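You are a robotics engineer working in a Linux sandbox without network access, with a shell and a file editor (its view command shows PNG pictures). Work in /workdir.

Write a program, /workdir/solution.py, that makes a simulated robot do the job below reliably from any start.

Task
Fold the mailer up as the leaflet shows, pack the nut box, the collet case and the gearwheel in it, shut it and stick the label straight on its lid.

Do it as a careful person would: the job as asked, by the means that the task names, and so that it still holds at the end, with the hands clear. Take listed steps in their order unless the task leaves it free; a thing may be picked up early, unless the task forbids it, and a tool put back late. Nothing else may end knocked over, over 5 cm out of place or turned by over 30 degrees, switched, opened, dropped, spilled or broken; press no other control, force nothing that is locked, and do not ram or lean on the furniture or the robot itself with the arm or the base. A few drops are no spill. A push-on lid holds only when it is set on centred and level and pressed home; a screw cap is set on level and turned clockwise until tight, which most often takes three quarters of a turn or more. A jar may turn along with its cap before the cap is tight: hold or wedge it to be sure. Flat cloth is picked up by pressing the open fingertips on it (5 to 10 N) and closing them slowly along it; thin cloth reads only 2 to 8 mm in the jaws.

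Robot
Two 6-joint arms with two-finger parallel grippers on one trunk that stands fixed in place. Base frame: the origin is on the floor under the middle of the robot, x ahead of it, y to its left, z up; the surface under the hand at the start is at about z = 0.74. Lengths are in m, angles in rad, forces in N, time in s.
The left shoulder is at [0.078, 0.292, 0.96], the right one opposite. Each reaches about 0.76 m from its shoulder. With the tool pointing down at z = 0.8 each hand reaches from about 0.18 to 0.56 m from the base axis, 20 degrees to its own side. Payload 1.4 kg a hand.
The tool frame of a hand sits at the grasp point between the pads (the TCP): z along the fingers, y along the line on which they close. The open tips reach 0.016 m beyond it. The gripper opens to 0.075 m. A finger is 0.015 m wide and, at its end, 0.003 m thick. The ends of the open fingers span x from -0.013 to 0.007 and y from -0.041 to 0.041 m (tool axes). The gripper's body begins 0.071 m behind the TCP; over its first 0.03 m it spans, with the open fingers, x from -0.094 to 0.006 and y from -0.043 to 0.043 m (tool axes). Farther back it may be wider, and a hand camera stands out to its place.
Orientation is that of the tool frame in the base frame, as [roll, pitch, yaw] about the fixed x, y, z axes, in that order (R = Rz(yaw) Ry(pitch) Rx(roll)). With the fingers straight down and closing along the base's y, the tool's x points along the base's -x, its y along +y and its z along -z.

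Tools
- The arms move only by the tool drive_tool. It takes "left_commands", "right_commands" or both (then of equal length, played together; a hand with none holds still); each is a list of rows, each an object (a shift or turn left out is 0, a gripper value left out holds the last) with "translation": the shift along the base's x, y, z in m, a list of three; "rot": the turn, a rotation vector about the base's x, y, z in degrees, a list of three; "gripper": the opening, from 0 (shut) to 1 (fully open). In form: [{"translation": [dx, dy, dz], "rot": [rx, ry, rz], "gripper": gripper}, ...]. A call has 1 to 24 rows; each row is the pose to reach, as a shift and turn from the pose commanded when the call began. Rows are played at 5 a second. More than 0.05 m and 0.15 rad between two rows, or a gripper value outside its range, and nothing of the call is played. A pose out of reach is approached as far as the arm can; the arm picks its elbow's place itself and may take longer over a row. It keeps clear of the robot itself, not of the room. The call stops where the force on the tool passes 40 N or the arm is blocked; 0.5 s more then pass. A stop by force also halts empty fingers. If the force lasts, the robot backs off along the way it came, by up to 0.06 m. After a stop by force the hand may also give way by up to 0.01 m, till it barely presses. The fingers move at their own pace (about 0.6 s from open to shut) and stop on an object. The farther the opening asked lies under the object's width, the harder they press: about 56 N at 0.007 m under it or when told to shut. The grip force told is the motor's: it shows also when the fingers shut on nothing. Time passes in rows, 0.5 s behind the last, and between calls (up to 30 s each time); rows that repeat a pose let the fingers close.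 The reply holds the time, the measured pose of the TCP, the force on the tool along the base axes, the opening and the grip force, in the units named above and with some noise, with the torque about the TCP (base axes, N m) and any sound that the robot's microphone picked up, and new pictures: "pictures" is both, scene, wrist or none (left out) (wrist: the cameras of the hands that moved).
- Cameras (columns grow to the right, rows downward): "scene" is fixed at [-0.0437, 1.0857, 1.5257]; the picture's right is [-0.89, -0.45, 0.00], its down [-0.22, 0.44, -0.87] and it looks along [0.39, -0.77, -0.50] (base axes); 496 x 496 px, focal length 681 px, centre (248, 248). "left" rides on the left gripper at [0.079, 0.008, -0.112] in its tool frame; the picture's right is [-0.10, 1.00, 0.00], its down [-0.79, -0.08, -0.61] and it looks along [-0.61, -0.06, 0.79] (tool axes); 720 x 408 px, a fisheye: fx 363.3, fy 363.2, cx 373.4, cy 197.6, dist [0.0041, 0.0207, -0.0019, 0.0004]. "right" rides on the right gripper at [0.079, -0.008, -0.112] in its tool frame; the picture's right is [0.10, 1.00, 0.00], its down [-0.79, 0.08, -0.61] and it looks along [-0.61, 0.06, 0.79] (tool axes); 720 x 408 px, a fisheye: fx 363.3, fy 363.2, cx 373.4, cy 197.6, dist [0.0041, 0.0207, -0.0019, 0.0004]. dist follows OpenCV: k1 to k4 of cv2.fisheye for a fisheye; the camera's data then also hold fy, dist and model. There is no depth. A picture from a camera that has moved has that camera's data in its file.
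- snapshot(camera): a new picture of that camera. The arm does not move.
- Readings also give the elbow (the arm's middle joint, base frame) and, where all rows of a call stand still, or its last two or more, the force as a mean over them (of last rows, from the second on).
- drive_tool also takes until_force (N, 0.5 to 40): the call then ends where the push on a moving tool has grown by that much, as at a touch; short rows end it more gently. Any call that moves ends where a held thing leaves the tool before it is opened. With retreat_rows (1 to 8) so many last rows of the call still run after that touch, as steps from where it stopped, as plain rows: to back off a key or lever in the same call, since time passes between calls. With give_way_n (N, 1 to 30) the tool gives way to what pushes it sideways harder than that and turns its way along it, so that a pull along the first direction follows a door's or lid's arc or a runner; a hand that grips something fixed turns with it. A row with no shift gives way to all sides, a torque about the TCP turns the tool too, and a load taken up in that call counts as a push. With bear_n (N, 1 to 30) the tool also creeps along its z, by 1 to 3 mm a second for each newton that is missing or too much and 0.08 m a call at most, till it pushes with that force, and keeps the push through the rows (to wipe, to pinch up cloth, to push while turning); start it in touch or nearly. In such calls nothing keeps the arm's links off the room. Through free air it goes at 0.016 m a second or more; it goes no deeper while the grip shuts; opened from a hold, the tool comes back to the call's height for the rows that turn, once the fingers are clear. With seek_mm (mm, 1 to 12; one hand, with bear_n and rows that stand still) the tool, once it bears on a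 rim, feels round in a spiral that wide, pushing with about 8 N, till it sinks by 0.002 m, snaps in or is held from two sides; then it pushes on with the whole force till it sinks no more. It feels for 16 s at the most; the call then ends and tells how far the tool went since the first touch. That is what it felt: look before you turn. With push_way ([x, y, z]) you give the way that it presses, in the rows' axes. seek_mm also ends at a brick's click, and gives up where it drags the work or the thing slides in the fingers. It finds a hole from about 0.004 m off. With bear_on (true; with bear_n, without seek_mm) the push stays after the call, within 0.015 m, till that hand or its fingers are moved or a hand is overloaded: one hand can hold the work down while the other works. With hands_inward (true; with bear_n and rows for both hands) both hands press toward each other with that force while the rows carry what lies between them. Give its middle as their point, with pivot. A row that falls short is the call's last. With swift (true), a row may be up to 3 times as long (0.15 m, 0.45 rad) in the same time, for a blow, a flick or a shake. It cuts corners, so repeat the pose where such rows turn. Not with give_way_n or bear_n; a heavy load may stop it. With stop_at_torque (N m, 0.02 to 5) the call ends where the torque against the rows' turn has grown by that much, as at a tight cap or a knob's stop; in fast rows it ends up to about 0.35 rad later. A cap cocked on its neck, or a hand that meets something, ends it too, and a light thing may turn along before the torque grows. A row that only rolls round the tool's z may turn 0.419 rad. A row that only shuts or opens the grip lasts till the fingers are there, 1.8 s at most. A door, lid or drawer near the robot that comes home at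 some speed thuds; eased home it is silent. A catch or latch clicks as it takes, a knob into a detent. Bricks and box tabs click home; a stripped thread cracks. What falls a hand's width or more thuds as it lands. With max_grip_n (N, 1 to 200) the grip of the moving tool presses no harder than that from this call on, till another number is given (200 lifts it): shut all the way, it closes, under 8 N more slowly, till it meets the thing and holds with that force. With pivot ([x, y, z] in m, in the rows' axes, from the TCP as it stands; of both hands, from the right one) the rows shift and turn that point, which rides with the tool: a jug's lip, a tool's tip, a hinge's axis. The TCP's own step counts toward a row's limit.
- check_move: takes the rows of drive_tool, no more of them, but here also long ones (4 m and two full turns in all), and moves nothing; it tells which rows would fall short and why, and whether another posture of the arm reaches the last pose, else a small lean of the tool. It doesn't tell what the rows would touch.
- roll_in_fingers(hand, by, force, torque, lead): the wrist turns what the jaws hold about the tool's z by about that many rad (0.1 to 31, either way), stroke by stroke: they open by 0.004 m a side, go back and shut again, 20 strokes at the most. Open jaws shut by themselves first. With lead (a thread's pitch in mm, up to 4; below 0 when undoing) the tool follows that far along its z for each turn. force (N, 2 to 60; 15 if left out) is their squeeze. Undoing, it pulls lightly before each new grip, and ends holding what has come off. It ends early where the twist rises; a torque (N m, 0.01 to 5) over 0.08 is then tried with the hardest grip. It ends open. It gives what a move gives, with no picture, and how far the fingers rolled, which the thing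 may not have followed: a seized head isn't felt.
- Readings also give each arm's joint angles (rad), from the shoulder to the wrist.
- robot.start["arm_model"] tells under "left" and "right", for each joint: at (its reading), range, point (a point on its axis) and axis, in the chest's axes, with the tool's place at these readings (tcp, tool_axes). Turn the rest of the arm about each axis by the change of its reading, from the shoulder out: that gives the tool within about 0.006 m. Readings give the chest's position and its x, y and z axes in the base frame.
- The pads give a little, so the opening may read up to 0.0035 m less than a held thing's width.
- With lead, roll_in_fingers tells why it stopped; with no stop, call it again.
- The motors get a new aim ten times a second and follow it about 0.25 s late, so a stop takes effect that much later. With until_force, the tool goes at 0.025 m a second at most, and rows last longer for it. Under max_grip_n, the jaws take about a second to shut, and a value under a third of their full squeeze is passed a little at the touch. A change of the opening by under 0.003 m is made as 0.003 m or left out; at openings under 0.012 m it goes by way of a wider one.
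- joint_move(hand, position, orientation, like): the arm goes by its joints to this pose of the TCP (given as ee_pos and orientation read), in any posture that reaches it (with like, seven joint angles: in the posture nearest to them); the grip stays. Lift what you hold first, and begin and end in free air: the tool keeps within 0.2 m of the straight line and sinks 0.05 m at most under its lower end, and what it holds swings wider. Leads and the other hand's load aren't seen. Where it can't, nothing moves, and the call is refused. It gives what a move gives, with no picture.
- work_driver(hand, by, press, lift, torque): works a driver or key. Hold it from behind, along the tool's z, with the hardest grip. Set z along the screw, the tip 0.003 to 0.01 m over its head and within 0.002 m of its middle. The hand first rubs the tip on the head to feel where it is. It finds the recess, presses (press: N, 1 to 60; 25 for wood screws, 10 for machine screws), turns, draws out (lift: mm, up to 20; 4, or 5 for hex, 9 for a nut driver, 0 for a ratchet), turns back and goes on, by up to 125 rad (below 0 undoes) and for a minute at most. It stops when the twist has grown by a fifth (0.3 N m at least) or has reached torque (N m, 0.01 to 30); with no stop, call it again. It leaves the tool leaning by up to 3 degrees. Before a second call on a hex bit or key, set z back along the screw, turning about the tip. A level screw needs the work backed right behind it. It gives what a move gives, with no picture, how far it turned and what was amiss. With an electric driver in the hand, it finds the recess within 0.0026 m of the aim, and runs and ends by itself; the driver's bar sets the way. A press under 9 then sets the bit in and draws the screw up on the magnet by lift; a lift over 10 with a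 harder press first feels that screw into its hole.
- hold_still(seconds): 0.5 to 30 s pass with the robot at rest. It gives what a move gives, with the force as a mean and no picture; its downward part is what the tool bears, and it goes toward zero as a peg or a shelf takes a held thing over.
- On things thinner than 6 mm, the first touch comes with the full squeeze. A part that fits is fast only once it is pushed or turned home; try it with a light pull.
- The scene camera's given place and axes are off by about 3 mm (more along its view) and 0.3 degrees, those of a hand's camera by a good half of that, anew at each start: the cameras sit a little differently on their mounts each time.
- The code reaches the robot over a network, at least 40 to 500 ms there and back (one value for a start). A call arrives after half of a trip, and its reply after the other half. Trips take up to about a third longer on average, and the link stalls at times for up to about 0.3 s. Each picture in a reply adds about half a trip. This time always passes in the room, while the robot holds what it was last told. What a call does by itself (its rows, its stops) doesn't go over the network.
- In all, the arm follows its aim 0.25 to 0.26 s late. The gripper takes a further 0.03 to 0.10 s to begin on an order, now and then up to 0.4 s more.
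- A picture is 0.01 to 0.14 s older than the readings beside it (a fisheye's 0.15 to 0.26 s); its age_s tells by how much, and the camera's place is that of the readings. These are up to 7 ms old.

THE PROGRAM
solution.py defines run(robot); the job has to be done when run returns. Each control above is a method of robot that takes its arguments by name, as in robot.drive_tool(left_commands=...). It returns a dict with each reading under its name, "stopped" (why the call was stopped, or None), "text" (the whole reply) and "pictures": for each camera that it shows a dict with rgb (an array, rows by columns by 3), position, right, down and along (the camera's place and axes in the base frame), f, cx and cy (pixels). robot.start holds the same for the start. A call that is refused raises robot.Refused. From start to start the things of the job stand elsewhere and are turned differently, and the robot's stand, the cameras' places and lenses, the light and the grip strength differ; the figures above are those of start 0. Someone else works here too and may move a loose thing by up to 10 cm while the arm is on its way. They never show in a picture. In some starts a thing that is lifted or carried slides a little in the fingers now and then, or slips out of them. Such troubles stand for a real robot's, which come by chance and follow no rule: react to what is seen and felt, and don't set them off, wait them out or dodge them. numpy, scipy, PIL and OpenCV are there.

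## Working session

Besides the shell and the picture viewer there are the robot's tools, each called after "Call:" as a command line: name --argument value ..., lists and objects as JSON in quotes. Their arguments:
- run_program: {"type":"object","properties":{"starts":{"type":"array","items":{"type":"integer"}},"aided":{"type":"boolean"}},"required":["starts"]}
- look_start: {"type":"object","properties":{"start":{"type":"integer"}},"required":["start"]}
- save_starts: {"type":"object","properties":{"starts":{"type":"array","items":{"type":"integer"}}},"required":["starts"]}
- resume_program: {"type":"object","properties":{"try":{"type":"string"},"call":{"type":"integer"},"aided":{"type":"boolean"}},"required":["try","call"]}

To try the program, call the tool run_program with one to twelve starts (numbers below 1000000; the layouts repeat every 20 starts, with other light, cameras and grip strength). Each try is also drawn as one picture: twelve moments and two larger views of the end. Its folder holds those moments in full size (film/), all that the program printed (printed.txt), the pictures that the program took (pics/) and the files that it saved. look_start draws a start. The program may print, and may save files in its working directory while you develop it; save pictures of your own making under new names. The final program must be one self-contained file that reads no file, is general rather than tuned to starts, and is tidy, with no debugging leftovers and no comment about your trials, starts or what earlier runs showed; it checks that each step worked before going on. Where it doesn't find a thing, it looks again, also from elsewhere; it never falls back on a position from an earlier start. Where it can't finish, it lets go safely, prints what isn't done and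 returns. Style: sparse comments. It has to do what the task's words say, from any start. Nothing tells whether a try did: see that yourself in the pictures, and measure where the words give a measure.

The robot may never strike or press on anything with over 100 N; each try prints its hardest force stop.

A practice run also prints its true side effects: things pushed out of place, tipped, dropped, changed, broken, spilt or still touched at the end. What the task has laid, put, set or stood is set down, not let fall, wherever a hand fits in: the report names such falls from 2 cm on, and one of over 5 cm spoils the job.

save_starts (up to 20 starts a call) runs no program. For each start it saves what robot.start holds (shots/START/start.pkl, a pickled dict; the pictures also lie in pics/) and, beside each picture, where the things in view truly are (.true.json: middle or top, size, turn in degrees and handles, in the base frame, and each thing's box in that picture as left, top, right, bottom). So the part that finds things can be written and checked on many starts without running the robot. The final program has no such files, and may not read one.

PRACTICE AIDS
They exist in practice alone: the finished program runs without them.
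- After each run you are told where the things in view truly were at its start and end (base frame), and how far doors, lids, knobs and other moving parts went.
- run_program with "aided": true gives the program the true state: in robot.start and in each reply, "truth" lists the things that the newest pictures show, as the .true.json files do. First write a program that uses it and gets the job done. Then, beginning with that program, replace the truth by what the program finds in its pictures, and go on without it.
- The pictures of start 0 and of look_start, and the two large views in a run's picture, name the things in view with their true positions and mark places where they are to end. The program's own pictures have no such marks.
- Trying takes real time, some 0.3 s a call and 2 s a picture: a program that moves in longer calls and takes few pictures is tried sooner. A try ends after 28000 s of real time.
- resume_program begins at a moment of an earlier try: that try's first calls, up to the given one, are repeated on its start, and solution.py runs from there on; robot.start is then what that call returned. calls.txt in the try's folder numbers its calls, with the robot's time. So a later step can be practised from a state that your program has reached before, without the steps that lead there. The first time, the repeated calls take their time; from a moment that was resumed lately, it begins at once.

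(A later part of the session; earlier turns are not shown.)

```bash
cd /workdir/dev; cat ops5.py ops6.py e20.py e21.py e22.py
```

```text
def pack(j,xy,yaw,y,width):
    b=j.b; h='left'; b.at[h]=TIP; P=lambda z:aim([xy[0],xy[1],0.74+z/1e3],yaw,35)
    j.go(h,[pose([0,0,0.1])@P(40),P(40)],62,f=(0,0,0),hold=1,max_grip_n=20); j.go(h,P(7),hold=2,step=0.01); j.go(h,g=0,hold=6); j.see('got',h,False)
    roll=np.sign(y)*12; W=lambda z,x=-1:j.A(x,y,z,0,35,-roll*-1)
    up=pose([0,0,0.13])@P(7); j.go(h,[P(40),up,j.A(-25,150,125,0,35),j.A(-20,y,110,0,35),W(85,-10),W(60),W(17)],hold=2,step=0.025); j.see('in',h)
    j.go(h,g=j.op(h)+9,hold=3); j.go(h,[W(60),W(85,-10),j.A(-20,y,110,0,35),j.A(-25,150,125,0,35)],step=0.025); j.see('out',h,'scene',True)
    print([(t['name'],np.round(1e3*apply(inv(j.F),t['centre'])),t['tilt']) for t in b.last['truth'] if t['name'] in('nut box','collet case','gearwheel')])
def wing(j,h,top=168):
    sg=SIDE[h]; key='wing'+'RL'[sg>0]; w0=j.folds.get(key,0)
    R=lambda w:tilt(*[np.interp(w,[45,90,130,150],v) for v in([80,70,55,45],[80,70,55,45],[42,45,53,57])],sg)
    W=lambda w,gap=0:touch(j,h,key,(116.5+52,sg*(72.5+40)),R(w),gap,**{key:w,'lid':0})
    G=W(w0,12)[0]; j.go(h,[pose(j.V(0,sg*0.06,0.03))@G,G],0,f=(0,0,0),hold=1,max_grip_n=20); j.see('by',h)
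    for A in([w0,15,30,45],[60,75,90],[105,120,135],[150,160,top]):
        j.go(h,[W(w)[0] for w in A],f=[W(w)[1]*(0.5+w/150) for w in A],step=0.01,hold=1); j.see(f' {A[-1]}',h,'scene')
    j.wait(5); j.see('held',h)
    j.go(h,[W(w)[0] for w in(150,130,110,95,80)]+[W(75,8)[0]],f=[(0,0,0)],step=0.02)
    j.go(h,pose(j.V(-0.03,sg*0.06,0.03))@j.b.goal[h],hold=1); j.see('rest',h,move=True)
def flap(j,h,top=118):
    sg=SIDE[h]; L0=j.folds.get('lid',0); a0=j.folds.get('flap',0)
    def W(a,up=0):
        T=frames(np.eye(4),dict(j.folds,lid=np.interp(a,[a0,a0+30],[L0,8]),flap=a))['flap']; p=apply(T,[0.275-np.interp(a,[60,110],[0,0.004]),sg*0.02,0.0015-np.interp(a,[0,80],[0,0.0015])])*1e3
        d=np.array([51.5,p[1],66.5])-p; d/=np.linalg.norm(d)
        return j.P(h,p+[0,0,up],ry(-np.interp(a,[0,60],[15,28]))@rx(-sg*10)@DOWN,np.array([-2.5,0,16])),d
    j.go(h,[pose(j.V(-0.05,0,0))@W(a0,25)[0],W(a0,20)[0],W(a0,6)[0]],0,f=(0,0,0),hold=1); j.see('by',h)
    j.go(h,W(a0)[0],f=(0,0,-2),hold=1,step=0.002); j.see('on',h)
    for A in([5,10,15,20,25,30],[40,50,60],[70,80,90],[100,110,top]):
        j.go(h,[W(a)[0] for a in A],f=[W(a)[1]*np.interp(a,[20,70],[3,1.8]) for a in A],step=0.006,hold=1); j.see(f' {A[-1]}',h,'scene')
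    j.wait(6); j.see('held',h)
    j.go(h,[W(a)[0] for a in(100,80,65)]+[W(60,25)[0]],f=[(0,0,0)],step=0.02,hold=1); j.see('rest',h,'scene',True)
def steady(j,h):
    sg=SIDE[h]; G=lambda z,d=0:j.A(-30,sg*79.8,z,0,48)@pose([0,0,-d/1e3]); j.b.at[h]=TIP
    j.go(h,[G(110,20),G(70,20)],40,f=(0,0,0),hold=1,max_grip_n=22); j.b.sync(h); j.go(h,G(48),hold=2); j.see('at',h,False); j.go(h,g=0,hold=5)
    j.go(h,G(48),f=(0,0,-10),hold=3); j.see('steady',h,move=True)
def unsteady(j,h):
    drop(j,h,40,40); j.go(h,j.A(-60,SIDE[h]*200,150,0,25))
def steady(j,h):
    sg=SIDE[h]; G=lambda z,d=0:j.A(-51.5,sg*45,z,-sg*90,48)@pose([0,0,-d/1e3]); j.b.at[h]=TIP
    j.go(h,[G(110,30),G(70,10)],40,f=(0,0,0),hold=1,max_grip_n=22); j.b.sync(h); j.go(h,G(50),hold=2); j.see('at',h,False); j.go(h,g=0,hold=5)
    j.go(h,G(50),f=(0,0,-8),hold=3); j.see('steady',h,move=True)
def unsteady(j,h):
    drop(j,h,40,50); j.go(h,j.A(-60,SIDE[h]*200,150,-SIDE[h]*45,25))
def wing(j,h,top=168):
    sg=SIDE[h]; key='wing'+'RL'[sg>0]; w0=j.folds.get(key,0)
    R=lambda w:tilt(*[np.interp(w,[0,45,90,130,150],v) for v in([88,80,70,55,45],[88,80,70,55,45],[42,42,45,53,57])],sg)
    W=lambda w,gap=0:touch(j,h,key,(116.5+52,sg*(72.5+43)),R(w),gap,**{key:w,'lid':np.interp(w,[0,20,90,130],[0,4,3,-2])})
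    G=W(w0,12)[0]; j.go(h,[pose(j.V(0,sg*0.06,0.03))@G,G],0,f=(0,0,0),hold=1,max_grip_n=20); j.see('by',h)
    A=[w0]+list(np.arange(w0+5,top-5,10))+[top]
    follow(j,h,lambda w:W(w)[0],lambda w:W(w)[1],[A[:3]]+[A[i:i+3] for i in range(3,len(A),3)],2.0,most=5)
    j.wait(5); j.see('held',h)
    j.go(h,[W(w)[0] for w in(150,130,110,95,80)]+[W(75,8)[0]],f=[(0,0,0)],step=0.02)
    j.go(h,pose(j.V(-0.03,sg*0.06,0.03))@j.b.goal[h],hold=1); j.see('rest',h,move=True)
def flap(j,h,top=104):
    sg=SIDE[h]; deep=16
    def W(a,L=0,out=0):
        T=frames(np.eye(4),dict(j.folds,lid=L,flap=a))['flap']; t=min(a+L,50); z=np.array([sin(t)*cos(58),-sg*sin(58),-cos(t)*cos(58)])
        n=T[:3,2]; tau=math.asin(n@z); y=n-(n@z)*z; y*=-sg/np.linalg.norm(y); R=np.c_[np.cross(y,z),y,z]; j.b.at[h]=np.array([-0.003,0,0.016-deep/2e3])
        return j.F@pose(apply(T,[0.2155+0.022,sg*(0.068-deep/2e3),0.0015])-R@j.b.at[h]-z*out/1e3,R),max(0,2+deep*1.15*math.sin(abs(tau)))*(abs(tau)>0.02),n
    a0=j.folds.get('flap',0); L0=j.folds.get('lid',0)
    j.go(h,[W(a0,L0,80)[0],W(a0,L0,40)[0]],40,f=(0,0,0),hold=1,max_grip_n=20); j.go(h,W(a0,L0)[0],hold=2); j.see('at',h); j.go(h,g=0,hold=5); j.see('grab',h,False)
    for A in([10,20,30,40,50],[60,70,80],[88,96,top]):
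        K=[W(a) for a in A]; j.go(h,[k[0] for k in K],[k[1] for k in K],turn=0.2,hold=2); j.see(f' {A[-1]}',h,'scene')
    j.wait(6); j.see('held',h)
    j.go(h,[W(a)[0] for a in(85,70,58)],16); j.go(h,g=30,hold=2); j.go(h,W(58,0,50)[0],hold=1); j.see('rest',h,move=True)
def tuck(j,h):
    sg=SIDE[h]; r=42; y=sg*8
    def W(L,a,op=None,lean=None,rear=False,up=0):
        T=frames(np.eye(4),dict(j.folds,lid=L,flap=a)); A=1e3*apply(T['flap'],[0.2155+r/1e3,y/1e3,0]); B=1e3*apply(T['lid'],[0.2155-r/1e3,y/1e3,0])
        if lean is None: lean=math.degrees(math.atan2(B[2]-A[2],B[0]-A[0]))
        if op is None: op=np.linalg.norm(A-B)
        R=ry(-lean)@rz(-sg*90)@ry(-40)@DOWN; s=np.sign(R[0,1])*(1 if rear else -1)
        return j.P(h,(B if rear else A)+[0,0,up],R,np.array([4,s*op/2,16.])),op
    def do(K,tag,**kw):
        P=[];O=[]; A,a=j.b.goal[h],j.op(h)
        for B,c in K:
            m=max(steps(A,B,0.006,0.1),int(abs(c-a)/8)+1); P+=[lerp(A,B,i/m) for i in range(1,m+1)]; O+=list(np.linspace(a,c,m+1)[1:]); A,a=B,c
        j.go(h,P,O,hold=2,**kw); j.see(tag,h,'scene'); print('    ',j.look(h,False))
    a0=j.folds['flap']; G=W(0,a0,72,0,up=12)[0]
    j.go(h,[pose(j.V(-0.03,sg*0.06,0.02))@G,G],72,f=(0,0,0),hold=1,max_grip_n=20); j.see('by',h)
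    do([W(2,a0,72,0),W(6,75,72,0),W(8,95,72,0)],'95',f=(0.3,0,-1.5))
    do([W(12,118,66,0),W(22,118,55,0),W(32,118)],'118',f=(0,0,-1.2))
    do([W(42,118),W(52,118)],'52',f=(-0.3,0,-1.5))
    do([W(58,116),W(65,114)],'65',f=(-0.3,0,-1.8))
    j.save('s')
    do([W(68,100,72,20,True),W(78,95,74,5,True),W(90,90,74,0,True)],'shut',f=(0,0,-3))
    do([W(90,90,74,0,True)],'press',f=(0,0,-8))
    do([W(90,90,74,0,True,30)],'off',f=(0,0,0))
def play(j,h,K,step=0.006,**kw):
    P=[];O=[]; A,a=j.b.goal[h],j.op(h)
    for B,c in K:
        m=max(steps(A,B,step,0.1),int(abs(c-a)/8)+1); P+=[lerp(A,B,i/m) for i in range(1,m+1)]; O+=list(np.linspace(a,c,m+1)[1:]); A,a=B,c
    j.go(h,P,O,**kw)
def flap(j,h,top=128):
    sg=SIDE[h]
    def W(a,L=0,op=3,r=42,out=0,gap=0):
        T=frames(np.eye(4),dict(j.folds,lid=L,flap=a))['flap']; R=ry(-min(a+L,52))@rz(-sg*90)@ry(-40)@DOWN
        p=1e3*apply(T,[0.2155+r/1e3,sg*0.02,-gap/1e3])
        return j.P(h,p-out*R[:,2],R,np.array([0,np.sign(R[0,1])*op/2,16.]))
    a0=j.folds.get('flap',0); L0=j.folds.get('lid',0)
    j.go(h,[W(a0,L0,40,out=70,gap=18),W(a0,L0,40,out=35,gap=18)],40,f=(0,0,0),hold=1,max_grip_n=15); j.go(h,W(a0,L0,40,gap=18),hold=2); j.see('at',h); j.go(h,g=0,hold=5); j.see('grab',h,False)
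    j.go(h,[W(a) for a in(10,20,30,40,52)],hold=1); j.see(' 52',h,'scene')
    n=lambda a:np.array([-cos(a),0,-sin(a)]); F=lambda a:1.5*n(a)+0.6*n(a+90)
    play(j,h,[(W(55,0,20),20),(W(65,0,45),45),(W(80,0,60,43),60)],f=F(65),hold=1); j.see(' 80',h,'scene')
    play(j,h,[(W(90,0,60,44),60),(W(105,0,60,45),60)],f=F(95),hold=1); j.see(' 105',h,'scene')
    play(j,h,[(W(115,0,60,45),60),(W(top,0,60,45),60)],f=1.8*n(top),hold=2); j.see(' top',h,'scene')
    j.wait(6); j.see('held',h)
    j.go(h,[W(a,0,60,48) for a in(110,90,70)]+[W(62,0,60,48,30,5)],f=[(0,0,0)],hold=1); j.see('rest',h,'scene',True)
def hold_wing(j,h):
    sg=SIDE[h]; G=lambda d=0:j.A(50,sg*98,122,-sg*90,50)@pose([0,0,-d/1e3]); j.b.at[h]=TIP
    j.go(h,G(70),50,f=(0,0,0),hold=1,max_grip_n=22); j.b.sync(h); j.go(h,G(),hold=2); j.see('at',h); j.go(h,g=0,hold=5)
    j.go(h,G(),f=(0,0,-5),hold=3); j.see('wing held',h,move=True)
def flap_pose(j,h,a,gap=0):
    Y=25; R=tilt(np.interp(a,[0,90],[5,Y]),np.interp(a,[0,90],[5,Y]),np.interp(a,[0,60,110,150],[30,26,36,52]),SIDE[h])
    return touch(j,h,'flap',(215.5+np.interp(a,[0,40,90],[36,42,46]),0),R,gap,flap=a,lid=1)
def flap(j,h,top=168):
    W=lambda a,gap=0:flap_pose(j,h,a,gap); a0=j.folds.get('flap',0)
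    G=W(a0,14)[0]; A=pose([0,0,0.04])@G
    j.go(h,[pose(j.V(-0.09,0,0))@A,A,G],0,f=(0,0,0),hold=1,max_grip_n=20); j.see('by',h)
    A=[a0]+list(np.arange(a0+5,top-5,10))+[top]
    follow(j,h,lambda w:W(w)[0],lambda w:W(w)[1],[A[:3]]+[A[i:i+3] for i in range(3,len(A),3)],1.8,most=5)
    j.wait(5); j.see('held',h,'scene')
    j.go(h,[W(w)[0] for w in(150,130,110,95,80)]+[W(75,8)[0]],f=[(0,0,0)],step=0.02)
    j.go(h,pose(j.V(-0.08,SIDE[h]*0.03,0.0))@j.b.goal[h],hold=1); j.see('rest',h,move=True)
def wing_pose(j,h,w,gap=0):
    sg=SIDE[h]; key='wing'+'RL'[sg>0]; Y=np.interp(w,[0,60,90],[92,85,75]); R=tilt(Y-np.interp(w,[0,80],[40,90]),Y,np.interp(w,[0,70],[50,60]),sg)
    return touch(j,h,key,(116.5+np.interp(w,[0,60],[42,34]),sg*(72.5+38)),R,gap,**{key:w,'lid':np.interp(w,[0,20,90,130],[0,4,3,-2])})
def wing(j,h,top=166):
    sg=SIDE[h]; key='wing'+'RL'[sg>0]; w0=j.folds.get(key,0); W=lambda w,gap=0:wing_pose(j,h,w,gap)
    G=W(w0,12)[0]; j.go(h,[pose(j.V(0,sg*0.06,0.03))@G,G],0,f=(0,0,0),hold=1,max_grip_n=20); j.see('by',h)
    A=[w0]+list(np.arange(w0+5,top-5,10))+[top]
    follow(j,h,lambda w:W(w)[0],lambda w:W(w)[1],[A[:3]]+[A[i:i+3] for i in range(3,len(A),3)],2.2,most=6)
    j.wait(5); j.see('held',h,'scene')
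    j.go(h,[W(w)[0] for w in(150,130,110,95,80)]+[W(75,8)[0]],f=[(0,0,0)],step=0.02)
    j.go(h,pose(j.V(-0.03,sg*0.06,0.03))@j.b.goal[h],hold=1); j.see('rest',h,move=True)
def home(j,h): j.go(h,j.A(-60,SIDE[h]*200,150,-SIDE[h]*45,25))
def wing_pose(j,h,w,gap=0):
    sg=SIDE[h]; key='wing'+'RL'[sg>0]; Y=np.interp(w,[0,60,100,145],[88,82,65,45]); R=tilt(Y-np.interp(w,[0,80],[30,75]),Y,np.interp(w,[0,70,130],[48,60,66]),sg)
    return touch(j,h,key,(116.5+np.interp(w,[0,60],[42,31]),sg*(72.5+37)),R,gap,**{key:w,'lid':np.interp(w,[0,20,90,130],[0,4,3,-2])})
def steady(j,h,to=None):
    sg=SIDE[h]; G=lambda z,d=0:j.A(-51.5,sg*45,z,-sg*90,48)@pose([0,0,-d/1e3]); j.b.at[h]=TIP
    j.go(h,[G(110,30),G(70,10)],40,f=(0,0,0),hold=1,max_grip_n=22); j.b.sync(h); j.go(h,G(50),hold=2); j.go(h,g=0,hold=5)
    if to is not None: j.F=to; j.go(h,G(52),hold=3,step=0.01,turn=0.05)
    j.go(h,G(50),f=(0,0,-8),hold=3); j.see('steady',h,move=True)
def lid_pose(j,h,L,gap=0,y=30):
    Y=np.interp(L,[0,50,90],[90,88,80]); return touch(j,h,'lid',(116.5+np.interp(L,[0,40],[78,86]),SIDE[h]*y),tilt(Y,Y,np.interp(L,[0,60,90],[52,42,30]),SIDE[h]),gap,lid=L)
def nose_pose(j,h,L,a,gap=0):
    return touch(j,h,'flap',(215.5+36,SIDE[h]*15),tilt(35,35,np.interp(L+a,[110,160],[42,55]),SIDE[h]),gap,lid=L,flap=a)
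def tuck(j,h):
    b=j.b; o=OTHER[h]; a0=j.folds['flap']; L0=j.folds.get('lid',0)
    G=lid_pose(j,h,L0,12)[0]; j.go(h,[pose(j.V(0,SIDE[h]*0.06,0.04))@G,G],0,f=(0,0,0),hold=1,max_grip_n=20); b.sync(h); j.see('by',h)
    follow(j,h,lambda L:lid_pose(j,h,L)[0],lambda L:lid_pose(j,h,L)[1],[[L0,5,10],[20,30,38]],1.2,most=3); j.see('lid',h,move=True)
    G=nose_pose(j,o,38,a0,10)[0]; j.go(o,[pose(j.V(-0.04,SIDE[o]*0.04,0.03))@G,G],0,f=(0,0,0),hold=1,max_grip_n=20); b.sync(o); j.see('by',o)
    follow(j,o,lambda a:nose_pose(j,o,38,a)[0],lambda a:nose_pose(j,o,38,a)[1],[[a0,100,110,118]],1.3,most=3); j.see('nose',o,move=True)
    for A in([42,46,50],[54,58,62],[66]):
        P={h:[lid_pose(j,h,L) for L in A],o:[nose_pose(j,o,L,np.interp(L,[50,66],[118,111])) for L in A]}
        b.go(**{k:[p[0] for p in v] for k,v in P.items()},**{'f'+k[0]:[j.V(*p[1])*1.3 for p in v] for k,v in P.items()},step=0.004,hold=1); j.see(f'{A[-1]}',o); j.see('  ',h,False)
    j.go(o,pose(j.V(-0.05,SIDE[o]*0.03,0.03))@b.goal[o],f=(0,0,0),ramp=1)
    follow(j,h,lambda L:lid_pose(j,h,L)[0],lambda L:lid_pose(j,h,L)[1],[[70,75,80],[85,90]],2,most=6); j.see('down',o)
    j.go(h,lid_pose(j,h,90)[0],f=(0,0,-8),hold=4); j.wait(4); j.see('press',h,False); j.see('',o)
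    j.go(h,lid_pose(j,h,90,40)[0],f=(0,0,0),ramp=1,hold=2); j.see('off',o); j.wait(20); j.see('later',o,move=True)
def ridge_pose(j,h,L,up=0,pitch=None):
    p=1e3*apply(frames(np.eye(4),dict(j.folds,lid=L))['lid'],[0.217,SIDE[h]*0.003,0]); pitch=pitch or np.interp(L,[0,30,50,70],[66,62,55,50])
    return j.P(h,p+[0,0,up],tilt(28,28,pitch,SIDE[h]),np.array([4,0,-6.]))
def nose_pose(j,h,L,a,gap=0):
    return touch(j,h,'flap',(215.5+np.interp(L,[50,64],[46,34]),SIDE[h]*4),tilt(55,55,np.interp(L+a,[125,165],[52,60]),SIDE[h]),gap,lid=L,flap=a)
def tuck(j,h):
    b=j.b; o=OTHER[h]; a0=j.folds['flap']; L0=j.folds.get('lid',0); W=lambda L,up=0:ridge_pose(j,h,L,up)
    j.go(h,[pose(j.V(-0.06,SIDE[h]*0.04,0))@W(L0,45),W(L0,15)],0,f=(0,0,0),hold=1,max_grip_n=20); b.sync(h); j.see('by',h)
    T=lambda L:np.array([-sin(18),0,-cos(18)])
    for A,f in(([L0,3,6,10,15],3),([20,25,30],2.6),([35,40,46],2.2)):
        j.go(h,[W(L) for L in A],f=[f*T(L) for L in A],step=0.004,hold=1); j.see(f'{A[-1]}',h,'scene')
    j.see('lid',o,move=True)
    G=nose_pose(j,o,46,a0,10)[0]; j.go(o,[pose(j.V(-0.03,SIDE[o]*0.05,0.02))@G,G],0,f=(0,0,0),hold=1,max_grip_n=20); b.sync(o); j.see('by',o)
    for K in([(46,a0),(46,100),(46,110),(46,118)],[(50,117),(54,115)],[(58,113),(62,112),(66,111)]):
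        N=[nose_pose(j,o,*k) for k in K]
        b.go(**{h:[W(k[0]) for k in K],o:[n[0] for n in N],'f'+h[0]:[j.V(-1,0,-1.8)],'f'+o[0]:[j.V(*n[1])*1.3 for n in N]},step=0.004,hold=1); j.see(f'{K[-1]}',o); j.see('  ',h,False)
    j.go(o,pose(j.V(-0.04,SIDE[o]*0.05,0.02))@b.goal[o],f=(0,0,0),ramp=1); j.go(o,j.A(-50,SIDE[o]*150,150,-SIDE[o]*70,35))
    j.go(h,[W(L) for L in(72,78)],f=(0,0,-2.5),step=0.004,hold=1); j.see('78',o)
    j.go(h,W(78,15),f=(0,0,0),ramp=1,hold=2); j.see('let',o,move=True)
    b.at[h]=TIP; G=lambda z:j.A(-35,0,z,-SIDE[h]*28,30)
    j.go(h,[G(115),G(100)]); j.go(h,G(69),f=(0,0,-3),step=0.004,hold=1); j.see('down',o)
    j.go(h,G(68),f=(0,0,-10),hold=4); j.wait(4); j.see('press',h,False); j.see('',o)
    j.go(h,G(130),f=(0,0,0),ramp=1,hold=2); j.see('off',o); j.wait(20); j.see('later',o,move=True)
def ridge_pose(j,h,L,up=0):
    p=1e3*apply(frames(np.eye(4),dict(j.folds,lid=L))['lid'],[0.217,SIDE[h]*0.008,0]); Y=np.interp(L,[10,40],[35,56])
    return j.P(h,p+[0,0,up],tilt(Y,Y,np.interp(L,[0,30,50,70],[66,64,62,60]),SIDE[h]),np.array([4,0,-6.]))
def nose_pose(j,h,L,a,gap=0):
    return touch(j,h,'flap',(215.5+np.interp(L,[50,64],[46,34]),SIDE[h]*8),tilt(62,62,np.interp(L+a,[125,165],[54,60]),SIDE[h]),gap,lid=L,flap=a)
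def lab(j,cam):
    t=[t for t in j.b.snap(cam)['truth'] if t['name']=='label']; print('   ',t and {k:v for k,v in t[0].items() if k!='name'})
def run(robot):
    b,j=resume(robot); h='right'; b.at[h]=TIP
    try:
        b.go(left=aim([0.43,-0.05,0.90],-50,45)); b.sync(h)
        L=pose([0.56,-0.28,0.806]); R=rz(65)@ry(-72)@rz(-90)@DOWN; T=pose(np.array([-0.029,-0.019,0])-R@TIP,R); G=L@T
        b.go(right=aim([0.42,-0.33,0.90],55,45,0,-45)); b.go(right=G@pose([0,0,-0.04]),gr=0.4,hold=1); b.sync(h); b.go(right=G,hold=2,step=0.01); lab(j,'left'); lab(j,h)
        b.go(gr=0,hold=5,max_grip_n=20); j.see('got',h,False); lab(j,'left')
        for d in([-0.005,0,0.012],[-0.012,0,0.03],[-0.05,0,0.05]):
            b.go(right=pose(d)@G,hold=2,step=0.004); j.see('pull',h,False); lab(j,'left')
        lab(j,h); j.save('u')
    finally: dump(b)
def lab(j,cam):
    t=[t for t in j.b.snap(cam)['truth'] if t['name']=='label']; print('   ',t and (np.round(1e3*apply(inv(j.F),t[0]['centre'])),t[0]['yaw']+90,t[0]['tilt'],t[0]['foot_top_z']))
def run(robot):
    b,j=resume(robot); h='right'; o='left'; b.at[h]=b.at[o]=TIP
    try:
        R=rz(62)@ry(-74)@rz(-90)@DOWN; G=lambda z,x=0,y=0:j.P(h,(-29+x,-19+y,68+z),R,TIP*1e3)
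        Q=lambda x,y,z:j.A(x,y,68+z,-75,40)
        j.go(o,Q(-10,110,70)); j.go(h,[G(70,20,-60),G(60,4,2)],hold=2,step=0.02); b.sync(h); j.see('over',h,False); lab(j,o)
        for z in(35,20,8): j.go(h,G(z,4*(z/35)**2,2*(z/35)**2),hold=1,step=0.003); j.see(f'z {z}',h,False); lab(j,o)
        j.go(h,G(4),hold=1,step=0.002); lab(j,o); j.save('v')
        for x,y in((25,10),(-5,12)):
            j.go(o,[Q(x,y,25),Q(x,y,8)]); j.go(o,Q(x,y,0),f=(0,0,-4),step=0.002,hold=1); j.go(o,Q(x,y,0),f=(0,0,-7),hold=3); j.see('press',o,False)
            if x>0: j.go(o,Q(x,y,25),f=(0,0,0),ramp=1)
        lab(j,'scene')
        j.go(h,g=12,hold=3); j.go(h,G(10),hold=1,step=0.002); lab(j,h)
        for d in(10,20,40): j.go(h,G(10,-d*cos(62),-d*sin(62)),hold=1,step=0.002); j.see('out',h,False); lab(j,h)
        j.go(h,G(60,-30,-80)); j.go(o,[Q(-5,12,25),Q(-10,110,70)],f=(0,0,0),ramp=1,hold=1); lab(j,o)
    finally: dump(b)
def run(robot):
    b=Bot(robot); h='left'
    try:
        j=Job(b,calibrate(b,true_frame(robot.start['truth']))); b.at[h]=np.array([0,0,0.016]); F=j.F
        G=lambda z,x=0,y=0,a=0:F@pose([x/1e3,y/1e3,0],rz(a))@aim(np.array([0,20,z])/1e3,-20,10)
        j.go('right',j.A(-60,-250,150))
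        j.go(h,[G(60),G(10)],70,hold=1); j.go(h,G(3),f=(0,0,-4),step=0.001,hold=2); j.see('on',h)
        j.go(h,G(3,0,30),f=[(0,1.5,-5)],step=0.003,hold=3); j.see('left',h)
        j.go(h,G(3,-30,30),f=[(-1.5,0,-5)],step=0.003,hold=3); j.see('back',h)
        j.go(h,G(3,-30,30,-12),f=[(0,0,-8)],turn=0.03,hold=3); j.see('turn',h)
        j.go(h,G(3,-30,0,-12),f=[(0,-5,-12)],step=0.003,hold=3); j.see('right',h)
    finally: dump(b)
```

```bash
cd /workdir/dev; cat base0.py base1.py box.py; cat ../sol/t9.py ../sol/t10.py ../sol/t8.py ../sol/t6.py; cat ../sol/x1.py
```

```text
import json,pickle,time
class Bot:
    def __init__(s,robot):
        s.r=robot; s.last=robot.start
        s.cmd={h:s.read(h) for h in('left','right')}
        s.log=[]
    def read(s,h):
        return pose(s.last[h+'_ee_pos'],Rot.from_euler('xyz',s.last[h+'_orientation']).as_matrix())
    def go(s,left=None,right=None,gl=None,gr=None,step=0.03,turn=0.12,hold=0,**kw):
        G={'left':left,'right':right}; g={'left':gl,'right':gr}
        hs=[h for h in G if G[h] is not None or g[h] is not None]
        for h in hs:
            if G[h] is None: G[h]=s.cmd[h]
        n=max(1,max(int(math.ceil(max(np.linalg.norm(G[h][:3,3]-s.cmd[h][:3,3])/step,np.linalg.norm(logr(G[h][:3,:3]@s.cmd[h][:3,:3].T))/turn))) for h in hs))
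        P={}
        for h in hs:
            A=s.cmd[h]; w=logr(G[h][:3,:3]@A[:3,:3].T); d=G[h][:3,3]-A[:3,3]
            P[h]=[pose(A[:3,3]+d*k/n,rotv(w*k/n)@A[:3,:3]) for k in list(range(1,n+1))+[n]*hold]
        return s.path(P,g,**kw)
    def path(s,P,g={},pictures=None,**kw):
        n=len(next(iter(P.values())))
        for i in range(0,n,24):
            a={}
            for h in P:
                A=s.cmd[h]; rows=[]
                for k,T in enumerate(P[h][i:i+24]):
                    row={'translation':(T[:3,3]-A[:3,3]).tolist(),'rot':np.degrees(logr(T[:3,:3]@A[:3,:3].T)).tolist()}
                    if g.get(h) is not None: row['gripper']=float(g[h] if np.isscalar(g[h]) else g[h][i+k])
                    rows.append(row)
                a[h+'_commands']=rows; s.cmd[h]=T
            if pictures and i+24>=n: a['pictures']=pictures
            s.last=s.r.drive_tool(**a,**kw)
            if s.last['stopped']:
                print('STOP',s.last['stopped'])
                for h in P: s.cmd[h]=s.read(h)
                break
        return s.last
    def snap(s,c):
        r=s.r.snapshot(camera=c); s.log.append(r); return r
import json,pickle,time,re
from scipy.optimize import least_squares
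np.set_printoptions(suppress=True,precision=4,linewidth=200)
KP=np.array([80,80,80,10,10,10.])
TIP=np.array([-0.003,0,0.016])
HANDS=('left','right')
def aim(tip,yaw=0,pitch=0,roll=0,spin=0,off=TIP):
    R=rz(yaw)@ry(-pitch)@rx(roll)@rz(spin)@DOWN
    return pose(np.asarray(tip,float)-R@off+[0,0,0.009*abs(R[2,0])+0.002*abs(R[2,1])],R)
def lerp(A,B,u): return pose(A[:3,3]+(B[:3,3]-A[:3,3])*u,rotv(logr(B[:3,:3]@A[:3,:3].T)*u)@A[:3,:3])
def steps(A,B,step,turn): return max(1,math.ceil(max(np.linalg.norm(B[:3,3]-A[:3,3])/step,np.linalg.norm(logr(B[:3,:3]@A[:3,:3].T))/turn)-1e-6))
class Bot:
    def __init__(s,robot):
        s.r=robot; s.last=robot.start
        s.ch={h:Chain(ARM[h],np.array([0,0,0.96])) for h in HANDS}
        s.cmd={h:s.read(h) for h in HANDS}
        s.dq={h:np.zeros(6) for h in HANDS}; s.mount={h:np.eye(4) for h in HANDS}
        s.goal=dict(s.cmd); s.f={h:np.zeros(3) for h in HANDS}; s.at={h:TIP for h in HANDS}; s.twist={h:np.zeros(3) for h in HANDS}; s.heard=[]; s.log=[]; s.n=0; s.calls=[]
    def q(s,h,r=None): return np.array((r or s.last)[h+'_joint angles'])[J]
    def read(s,h,r=None):
        r=r or s.last
        return pose(r[h+'_ee_pos'],Rot.from_euler('xyz',r[h+'_orientation']).as_matrix())
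    def true(s,h,r=None):
        q=s.q(h,r); return s.ch[h].fk(q+s.dq[h])@inv(s.ch[h].fk(q))@s.read(h,r)
    def tip(s,h): T=s.true(h); return T[:3,3]+T[:3,:3]@TIP-[0,0,0.009*abs(T[2,0])+0.002*abs(T[2,1])]
    def cam(s,h,r):
        if h=='scene': return cam_pose(r['pictures'][h])
        return s.true(h,r)@inv(s.read(h,r))@cam_pose(r['pictures'][h])@s.mount[h]
    def tocmd(s,h,G,q,f):
        q,e=s.ch[h].ik(G,q)
        if e>8e-3: raise RuntimeError(f'unreachable {h} {G[:3,3]} {e:.3f} {q}')
        if e>2e-3: print('  marginal',h,G[:3,3],round(e,4))
        T,Jm=s.ch[h].jac(q)
        bend=Jm.T@np.r_[f,np.cross(T[:3,:3]@s.at[h],f)+s.twist[h]]/KP
        return s.ch[h].fk(q-s.dq[h]+bend)@inv(T)@G,q
    def go(s,left=None,right=None,gl=None,gr=None,step=0.03,turn=0.12,hold=0,**kw):
        G={'left':left,'right':right}; g={'left':gl,'right':gr}
        hs=[h for h in G if G[h] is not None or g[h] is not None]
        W={h:[s.goal[h]]+([s.goal[h]] if G[h] is None else G[h] if isinstance(G[h],list) else [G[h]]) for h in hs}
        m=max(len(w) for w in W.values()); P={h:[] for h in hs}
        for h in hs: W[h]+=[W[h][-1]]*(m-len(W[h]))
        for i in range(m-1):
            n=max(1,max(int(math.ceil(max(np.linalg.norm(W[h][i+1][:3,3]-W[h][i][:3,3])/step,np.linalg.norm(logr(W[h][i+1][:3,:3]@W[h][i][:3,:3].T))/turn)-1e-6)) for h in hs))
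            for h in hs: P[h]+=[lerp(W[h][i],W[h][i+1],k/n) for k in range(1,n+1)]
        for h in hs: P[h]+=[P[h][-1]]*hold
        return s.path(P,g,**kw)
    def path(s,P,g={},pictures=None,fl=None,fr=None,ramp=None,**kw):
        n=len(next(iter(P.values()))); f0=dict(s.f); f1={h:s.f[h] if f is None else np.array(f,float) for h,f in zip(HANDS,(fl,fr))}; ramp=ramp or n
        rows=[]; q={h:s.q(h) for h in P}; prev=dict(s.cmd)
        for k in range(n):
            T={}
            for h in P:
                s.f[h]=f1[h][min(k,len(f1[h])-1)] if f1[h].ndim==2 else f0[h]+(f1[h]-f0[h])*min(1,(k+1)/ramp)
                T[h],q[h]=s.tocmd(h,P[h][k],q[h],s.f[h]); s.goal[h]=P[h][k]
            m=max(steps(prev[h],T[h],0.045,0.14) for h in P)
            rows+=[{h:(lerp(prev[h],T[h],i/m),None if g.get(h) is None else float(g[h] if np.isscalar(g[h]) else g[h][min(k,len(g[h])-1)])) for h in P} for i in range(1,m+1)]; prev=T
        tries=0
        while rows:
            a={}; part=rows[:24]; hs=list(part[0])
            for h in hs:
                A=s.cmd[h]; a[h+'_commands']=[]
                for r in part:
                    T,o=r[h]; row={'translation':(T[:3,3]-A[:3,3]).tolist(),'rot':np.degrees(logr(T[:3,:3]@A[:3,:3].T)).tolist()}
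                    if o is not None: row['gripper']=o
                    a[h+'_commands'].append(row)
                s.cmd[h]=T
            if pictures and len(rows)<=24: a['pictures']=pictures
            s.last=s.r.drive_tool(**a,**kw); s.n+=1; why=s.last['stopped']
            extra=[l for l in s.last['text'].split('\n') if l.split(':')[0] not in s.r.start and 'mean force' not in l and 'allow a turn' not in l and 'stops so far' not in l]
            s.calls.append((a,kw,{k:v for k,v in s.last.items() if k!='pictures'},dict(s.cmd)))
            s.heard+=[l for l in extra if l.startswith('heard')]
            if extra: print('  TEXT',s.n,[e[:130] for e in extra])
            short=[h for h in hs if any(l.startswith(h+' hand') for l in extra)]
            if why and 'left the tool' in why and tries<4:
                tries+=1; rows=rows[int(re.findall(r'\d+',why)[0])-1:]; idle={h:(s.cmd[h],None) for h in HANDS}
                s.cmd={h:s.read(h) for h in HANDS}; rows=[dict(idle,**r) for r in rows]
                m=max(steps(s.cmd[h],rows[0][h][0],0.02,0.07) for h in HANDS)
                rows=[{h:(lerp(s.cmd[h],rows[0][h][0],i/m),rows[0][h][1]) for h in HANDS} for i in range(1,m)]+rows
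                continue
            if why or short:
                for h in(HANDS if why else short): s.cmd[h]=s.read(h); s.goal[h]=s.true(h); s.f[h]=np.zeros(3)
                break
            rows=rows[24:]
        if pictures: s.keep(s.last)
        return s.last
    def sync(s,h):
        T=s.cmd[h]; s.last=s.r.joint_move(hand=h,position=T[:3,3].tolist(),orientation=Rot.from_matrix(T[:3,:3]).as_euler('xyz').tolist(),like=s.last[h+'_joint angles']); s.n+=1
    def push(s,h):
        q=s.ch[h].ik(s.read(h),s.q(h))[0]; tau=KP*(s.ch[h].ik(s.cmd[h],q)[0]-q); T,Jm=s.ch[h].jac(q)
        A=(Jm[:3]+np.cross(Jm[3:].T,T[:3,:3]@s.at[h]).T).T; w=1/np.array([.3,.3,.3,.06,.06,.06])
        return np.linalg.lstsq(A*w[:,None],tau*w,rcond=None)[0]
    def keep(s,r):
        s.log.append({'truth':r.get('truth'),'T':{h:s.true(h) for h in HANDS},'pics':{c:dict(p,C=s.cam(c,r)) for c,p in r['pictures'].items()},'r':{k:v for k,v in r.items() if k!='pictures'}})
    def snap(s,c):
        r=s.r.snapshot(camera=c); s.n+=1; s.last=dict(s.last,**r); s.keep(s.last); return s.last
    def state(s):
        return dict(cmd=s.cmd,dq=s.dq,mount=s.mount,goal=s.goal,f=s.f,twist=s.twist,n=s.n)
    def tell(s,tag,h=None,F=np.eye(4),cam=None):
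        if cam: s.snap(cam)
        o=f'{tag} n={s.n}'
        for k in([h] if h else []):
            o+=f" tip {np.round(1e3*(inv(F)@np.r_[s.tip(k),1])[:3],1)} lag {np.round(1e3*F[:3,:3].T@(s.goal[k][:3,3]-s.true(k)[:3,3]),1)} F {np.round(F[:3,:3].T@s.push(k),1)} op {s.last[k+'_opening']*1e3:.1f} g {s.last[k+'_gripper_force']} rot {np.round(np.degrees(F[:3,:3].T@logr(s.true(k)[:3,:3]@s.goal[k][:3,:3].T)),1)}"
        if cam:
            for t in s.last.get('truth',[]):
                if t['name']=='mailer': o+=f" | M {t['centre']} {t['yaw']} {t['tilt']}"
                if 'now' in t and abs(t['now'])>0.5: o+=f" | {''.join(w[0] for w in t['name'].split()[1:])} {t['now']:.0f}"
        print(o)
def true_frame(truth):
    m=[t for t in truth if t['name']=='mailer'][0]
    return pose([m['centre'][0],m['centre'][1],0.74],rz(m['yaw']+90))
def calibrate(b,F):
    c=F[:3,3]; D={h:[] for h in HANDS}; F2=F@pose([0,0,0.0025])
    for h,o,sg in(('left','right',1),('right','left',-1)):
        b.go(**{o:pose([0.27,-sg*0.38,0.97],DOWN)})
        for dx,dy,z,yaw,p in[(-0.08,0.03,0.87,0,0),(-0.09,0.0,0.79,-30,20),(0,0.06,0.80,-80,15),(-0.03,0.12,0.84,-20,0)]:
            r=b.go(**{h:aim([c[0]+dx,c[1]+sg*dy,z],sg*yaw,p)},hold=2,pictures='wrist'); p=r['pictures'][h]
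            C,res,ok,uv,Hs=fit_flat(p,cam_pose(p),F2); D[h].append((b.q(h),b.read(h),inv(b.read(h))@cam_pose(p),C))
        b.go(**{h:aim([c[0]-0.03,c[1]+sg*0.15,0.9])})
    def res(x):
        o=[x[24:26]/0.001,x[26:]/0.006]; E=F@pose([x[24],x[25],0],rotv([0,0,x[26]]))@inv(F)
        for i,h in enumerate(HANDS):
            y=x[12*i:12*i+12]; o+=[y[:6]/0.03,y[6:9]/0.0012,y[9:]/0.002]
            for q,T,M,C in D[h]:
                Tt=b.ch[h].fk(q+y[:6])@inv(b.ch[h].fk(q))@T; Tm=E@C@inv(M@pose(y[6:9],rotv(y[9:])))
                o+=[(Tm[:3,3]-Tt[:3,3])*1e3,np.degrees(logr(Tm[:3,:3]@Tt[:3,:3].T))*4]
        return np.concatenate(o)
    f=least_squares(res,np.zeros(27),x_scale=1e-2); x=f.x; print('cal cost',f.cost,x[24:])
    for i,h in enumerate(HANDS):
        y=x[12*i:12*i+12]; b.dq[h]=y[:6]; b.mount[h]=pose(y[6:9],rotv(y[9:])); b.goal[h]=b.true(h)
    return F@pose([x[24],x[25],0],rotv([0,0,x[26]]))
def dump(b,name='log.pkl',**kw): pickle.dump(dict(log=b.log,calls=b.calls,state=b.state(),**kw),open(name,'wb'))

def restore(b,st):
    for k in set(st)&{'cmd','dq','mount','goal','f','twist'}: setattr(b,k,{h:np.array(st[k][h]) for h in HANDS})
    b.n=st['n']
def checkpoint(b,name,**kw):
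    pickle.dump(dict(b.state(),**kw),open(f'cp_{name}.pkl','wb')); print('CHECKPOINT',name,b.n)
CARD=3.0
def _panels():
    def full(h): return h+[(x,-y) for x,y in h[::-1] if y]
    notch=[(-116.5+10*math.cos(a),10*math.sin(a)) for a in np.radians([0,30,60,90])]
    P={'base':(None,(0,0),(1,0),full([(-51.5,83.2),(51.5,83.2)])),
       'front':('base',(-51.5,0),(-1,0),full(notch+[(-116.5,80),(-51.5,80)])),
       'back':('base',(51.5,0),(1,0),full([(51.5,80),(116.5,80)])),
       'lid':('back',(116.5,0),(1,0),full([(116.5,72.5),(215.5,72.5)])),
       'flap':('lid',(215.5,0),(1,0),full([(215.5,68),(258,68),(266,65),(272,59),(275,50)]))}
    ear=[(54.5,80),(54.5,125),(57,128),(99,128),(112,105),(114.5,80)]
    for n,s in(('L',1),('R',-1)):
        for name,parent,y,poly in(
            ('front ear','front',80,[(-x,y) for x,y in ear]),('back ear','back',80,ear),
            ('outer','base',83.2,[(-53,83.2),(-53,148.3),(53,148.3),(53,83.2)]),
            ('top','outer'+n,148.3,[(-49,148.3),(-49,155.1),(49,155.1),(49,148.3)]),
            ('inner','top'+n,155.1,[(-49,155.1),(-46.5,218.1),(-9,218.1),(-9,221),(9,221),(9,218.1),(46.5,218.1),(49,155.1)]),
            ('wing','lid',72.5,[(118.5,72.5),(121,83),(128,97),(141,113),(157,125),(165,128),(190,128),(209,72.5)])):
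            P[name+n]=(parent,(0,s*y),(0,s),[(x,s*y) for x,y in poly])
    return {k:(p,np.r_[h,CARD/2]/1e3,np.array([d[1],-d[0],0.]),np.c_[np.array(poly,float),np.full(len(poly),CARD/2)]/1e3) for k,(p,h,d,poly) in P.items()}
PANELS=_panels()
def frames(F,folds):
    T={}
    for k,(parent,h,ax,_) in PANELS.items():
        if parent is None: T[k]=F; continue
        a=folds.get(k,0)
        if a:
            R=cv2.Rodrigues(ax*math.radians(a))[0]; T[k]=T[parent]@pose(h-R@h,R)
        else: T[k]=T[parent]
    return T
def apply(T,P): return np.asarray(P,float)@T[:3,:3].T+T[:3,3]
exec(open('tv.py').read())
ims=[]
for s in(14,0):
    st=pickle.load(open(f'../shots/{s}/start.pkl','rb')); b=body(st); tr=Tracker(b.arms); a=b.right
    v=View(a,st['pictures'][a.name]); tr.check_mount(v); tr.observe_flat(v); ims+=[drawedges(tr,v,st['pictures'][a.name]['rgb'][...,::-1].copy()),cv2.cvtColor(np.uint8(127+127*v.card*v.clear),8)]
sheet(ims,2)
exec(open('tv.py').read())
b,tr=calibrated(9); H=np.zeros((2,4,120,120))
for k,(r,i,c,p,rd,F,folds,seen,tilt) in enumerate(oldlogs('0[6-9]?_start9')):
    if k%3 or tilt>2: continue
    for a in b.arms: a.read(rd)
    v=View(getattr(b,c),p); im=np.zeros(v.card.shape,np.uint8)
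    for T,o in zip(unfold(F,folds).values(),OUTLINES): cv2.fillPoly(im,[np.int32(v.project(apply(T,o)))],1)
    for j,m in enumerate((cv2.erode(im,np.ones((25,25)))>0,cv2.dilate(im,np.ones((45,45)))==0)):
        m=m&(v.clear>0.5); L=np.digitize(v.light[m],[-1.2,-0.7,-0.2])
        for l in range(4): H[j,l]+=np.histogram2d(-v.blue[m][L==l],v.red[m][L==l],120,[[-0.3,0.9],[-0.6,0.6]])[0]
o=[]
for l in range(4):
    im=np.zeros((120,120,3)); im[...,2]=np.log1p(H[0,l]); im[...,1]=np.log1p(H[1,l]); im=cv2.resize(np.uint8(np.clip((im-2)/8,0,1)*255),None,fx=3.5,fy=3.5,interpolation=0)
    for t in np.arange(0,121,10): cv2.line(im,(int(t*3.5),0),(int(t*3.5),420),(200,200,200) if t==60 else(70,70,70)); cv2.line(im,(0,int(t*3.5)),(420,int(t*3.5)),(200,200,200) if t==30 else(70,70,70))
    o.append(im)
sheet(o,4)
exec(open('tv.py').read())
for s in(3,9,14):
    d=pickle.load(open(f'../runs/096_start{s}/arm.pkl','rb')); st=pickle.load(open(f'../shots/{s}/start.pkl','rb')); b=body(st); tr=Tracker(b.arms)
    for a in b.arms[::-1]: v=View(a,st['pictures'][a.name]); tr.check_mount(v); tr.observe_flat(v); print('mount',a.errors[17:20],np.sqrt(np.diag(tr.doubt))[tr.slots[a][17:20]])
    D=d['D']; order=[i+k for i in np.random.default_rng(0).permutation(35) for k in(0,36) if i+k<len(D)]; E=[]
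    for i in order:
        e=D[i]; a=getattr(b,e['h']); a.q=e['q']; a.reading=e['T']; a.opening=0; a.other.reading=pose([260,a.other.side*420,1000],DOWN)
        v=View(a,dict(e['p'],rgb=cv2.imdecode(e['p']['png'],1))); p0=apply(inv(tr.frame)@a.pose(),TIP); tr.unsettle(0,0,0)
        ok=tr.observe_flat(v) if len(E)<6 else tr.observe([v]); E.append((np.linalg.norm(apply(inv(tr.frame)@a.pose(),TIP)-p0),tr.fit))
        if len(E) in(4,8,16): print('  ',len(E),tr.state[:3]-[d['F'][0,3],d['F'][1,3],heading(d['F'])])
    E=np.array(E); print(s,E[:,0].round(1),'min fit',E[:,1].min(),tr.state[:3]-[d['F'][0,3],d['F'][1,3],heading(d['F'])],tr.state[3:19]); print([a.errors[17:20] for a in b.arms[::-1]])
exec(open('tv.py').read())
ims=[];M=[];O=[]
for s in range(20):
    st=pickle.load(open(f'../shots/{s}/start.pkl','rb')); b=body(st); tr=Tracker(b.arms); o=''
    tru=tframe(json.load(open(f'../shots/{s}/pics/000_right.true.json'))['things'])
    for a in b.arms[::-1]:
        t=time.process_time(); v=View(a,st['pictures'][a.name]); tr.check_mount(v); M.append(a.errors[17:].copy()); O.append(np.where(tr.debug[1]>0,tr.debug[0],np.nan)); ok=tr.observe_flat(v)
        o+=f' {a.name} {ok} {getattr(tr,"fit",0):.2f} {tr.state[:3]-[tru[0,3],tru[1,3],heading(tru)]} t {time.process_time()-t:.1f}'
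        if s in(2,5,13,16): ims.append(drawview(tr,v,f'{s}',0.8))
    print(s,o)
M=np.array(M);O=np.array(O)
for k in(0,1): print(M[k::2].mean(0),M[k::2].std(0)); print(np.nanmean(O[k::2],0)); print(np.nanstd(O[k::2],0))
sheet(ims,2)
def run(robot):
    b=Body(robot); tr=robot.start['truth']; F=tframe(tr); L=tframe(tr,'label'); rng=np.random.default_rng(1); I=np.eye(4); D=[]
    blocks=[block(I,(-500,-900,600),(900,900,TABLE),50),block(I,(-200,-470,600),(168,470,850),25),block(L,(-43,-42,0),(150,42,82),45),block(L,(-25,365,0),(200,785,265),40),block(L,(180,-900,0),(400,900,900),50)]
    try:
        for arm in b.arms:
            o=arm.other; P,e=b.route(o,pose([260,o.side*420,1000],DOWN),75,blocks); b.move({o:(P,None,None)})
            C=[]
            while len(C)<36:
                R=leaning(arm.side,rng.uniform(-30,110),rng.uniform(-10,110),rng.uniform(0,55))
                G=pose(apply(F,[rng.uniform(-130,200),arm.side*rng.uniform(-60,230),rng.uniform(70,170)]),R); q,m=arm.ik(G,arm.q0)
                if m>0.1 or np.minimum(q-arm.limits[:,0],arm.limits[:,1]-q).min()<0.12 or b.intrusion(arm,q,30,blocks)[0]>0: continue
                c=apply(G,[79,0,-112]); v=(apply(F,[50,0,0])-c)@R; v/=np.linalg.norm(v)
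                if v@[-0.35,0,0.94]<0.88: continue
                C.append((q,G))
            while C:
                q,G=C.pop(int(np.argmin([np.abs(c[0]-arm.q).max() for c in C])))
                t=time.process_time(); P,e=b.route(arm,G,30,blocks); t=time.process_time()-t
                try: b.move({arm:(P,None,0)},hold=3,step=35)
                except Trouble as x: print(x); b.get_in_step(arm); continue
                r=b.call('snapshot',camera=arm.name)
                D.append(dict(h=arm.name,q=arm.q,T=arm.reading,cmd=arm.command,p=jpg(r['pictures'][arm.name]),force=r.get(arm.name+'_wrist_force'),truth=r.get('truth'),keys=list(r)))
                if e>3 or t>0.2: print('route',e,t)
    finally: pickle.dump(dict(D=D,F=F,start={k:v for k,v in robot.start.items() if k!='pictures'}),open('arm.pkl','wb'))
    print(len(D),D[0]['keys'])
```

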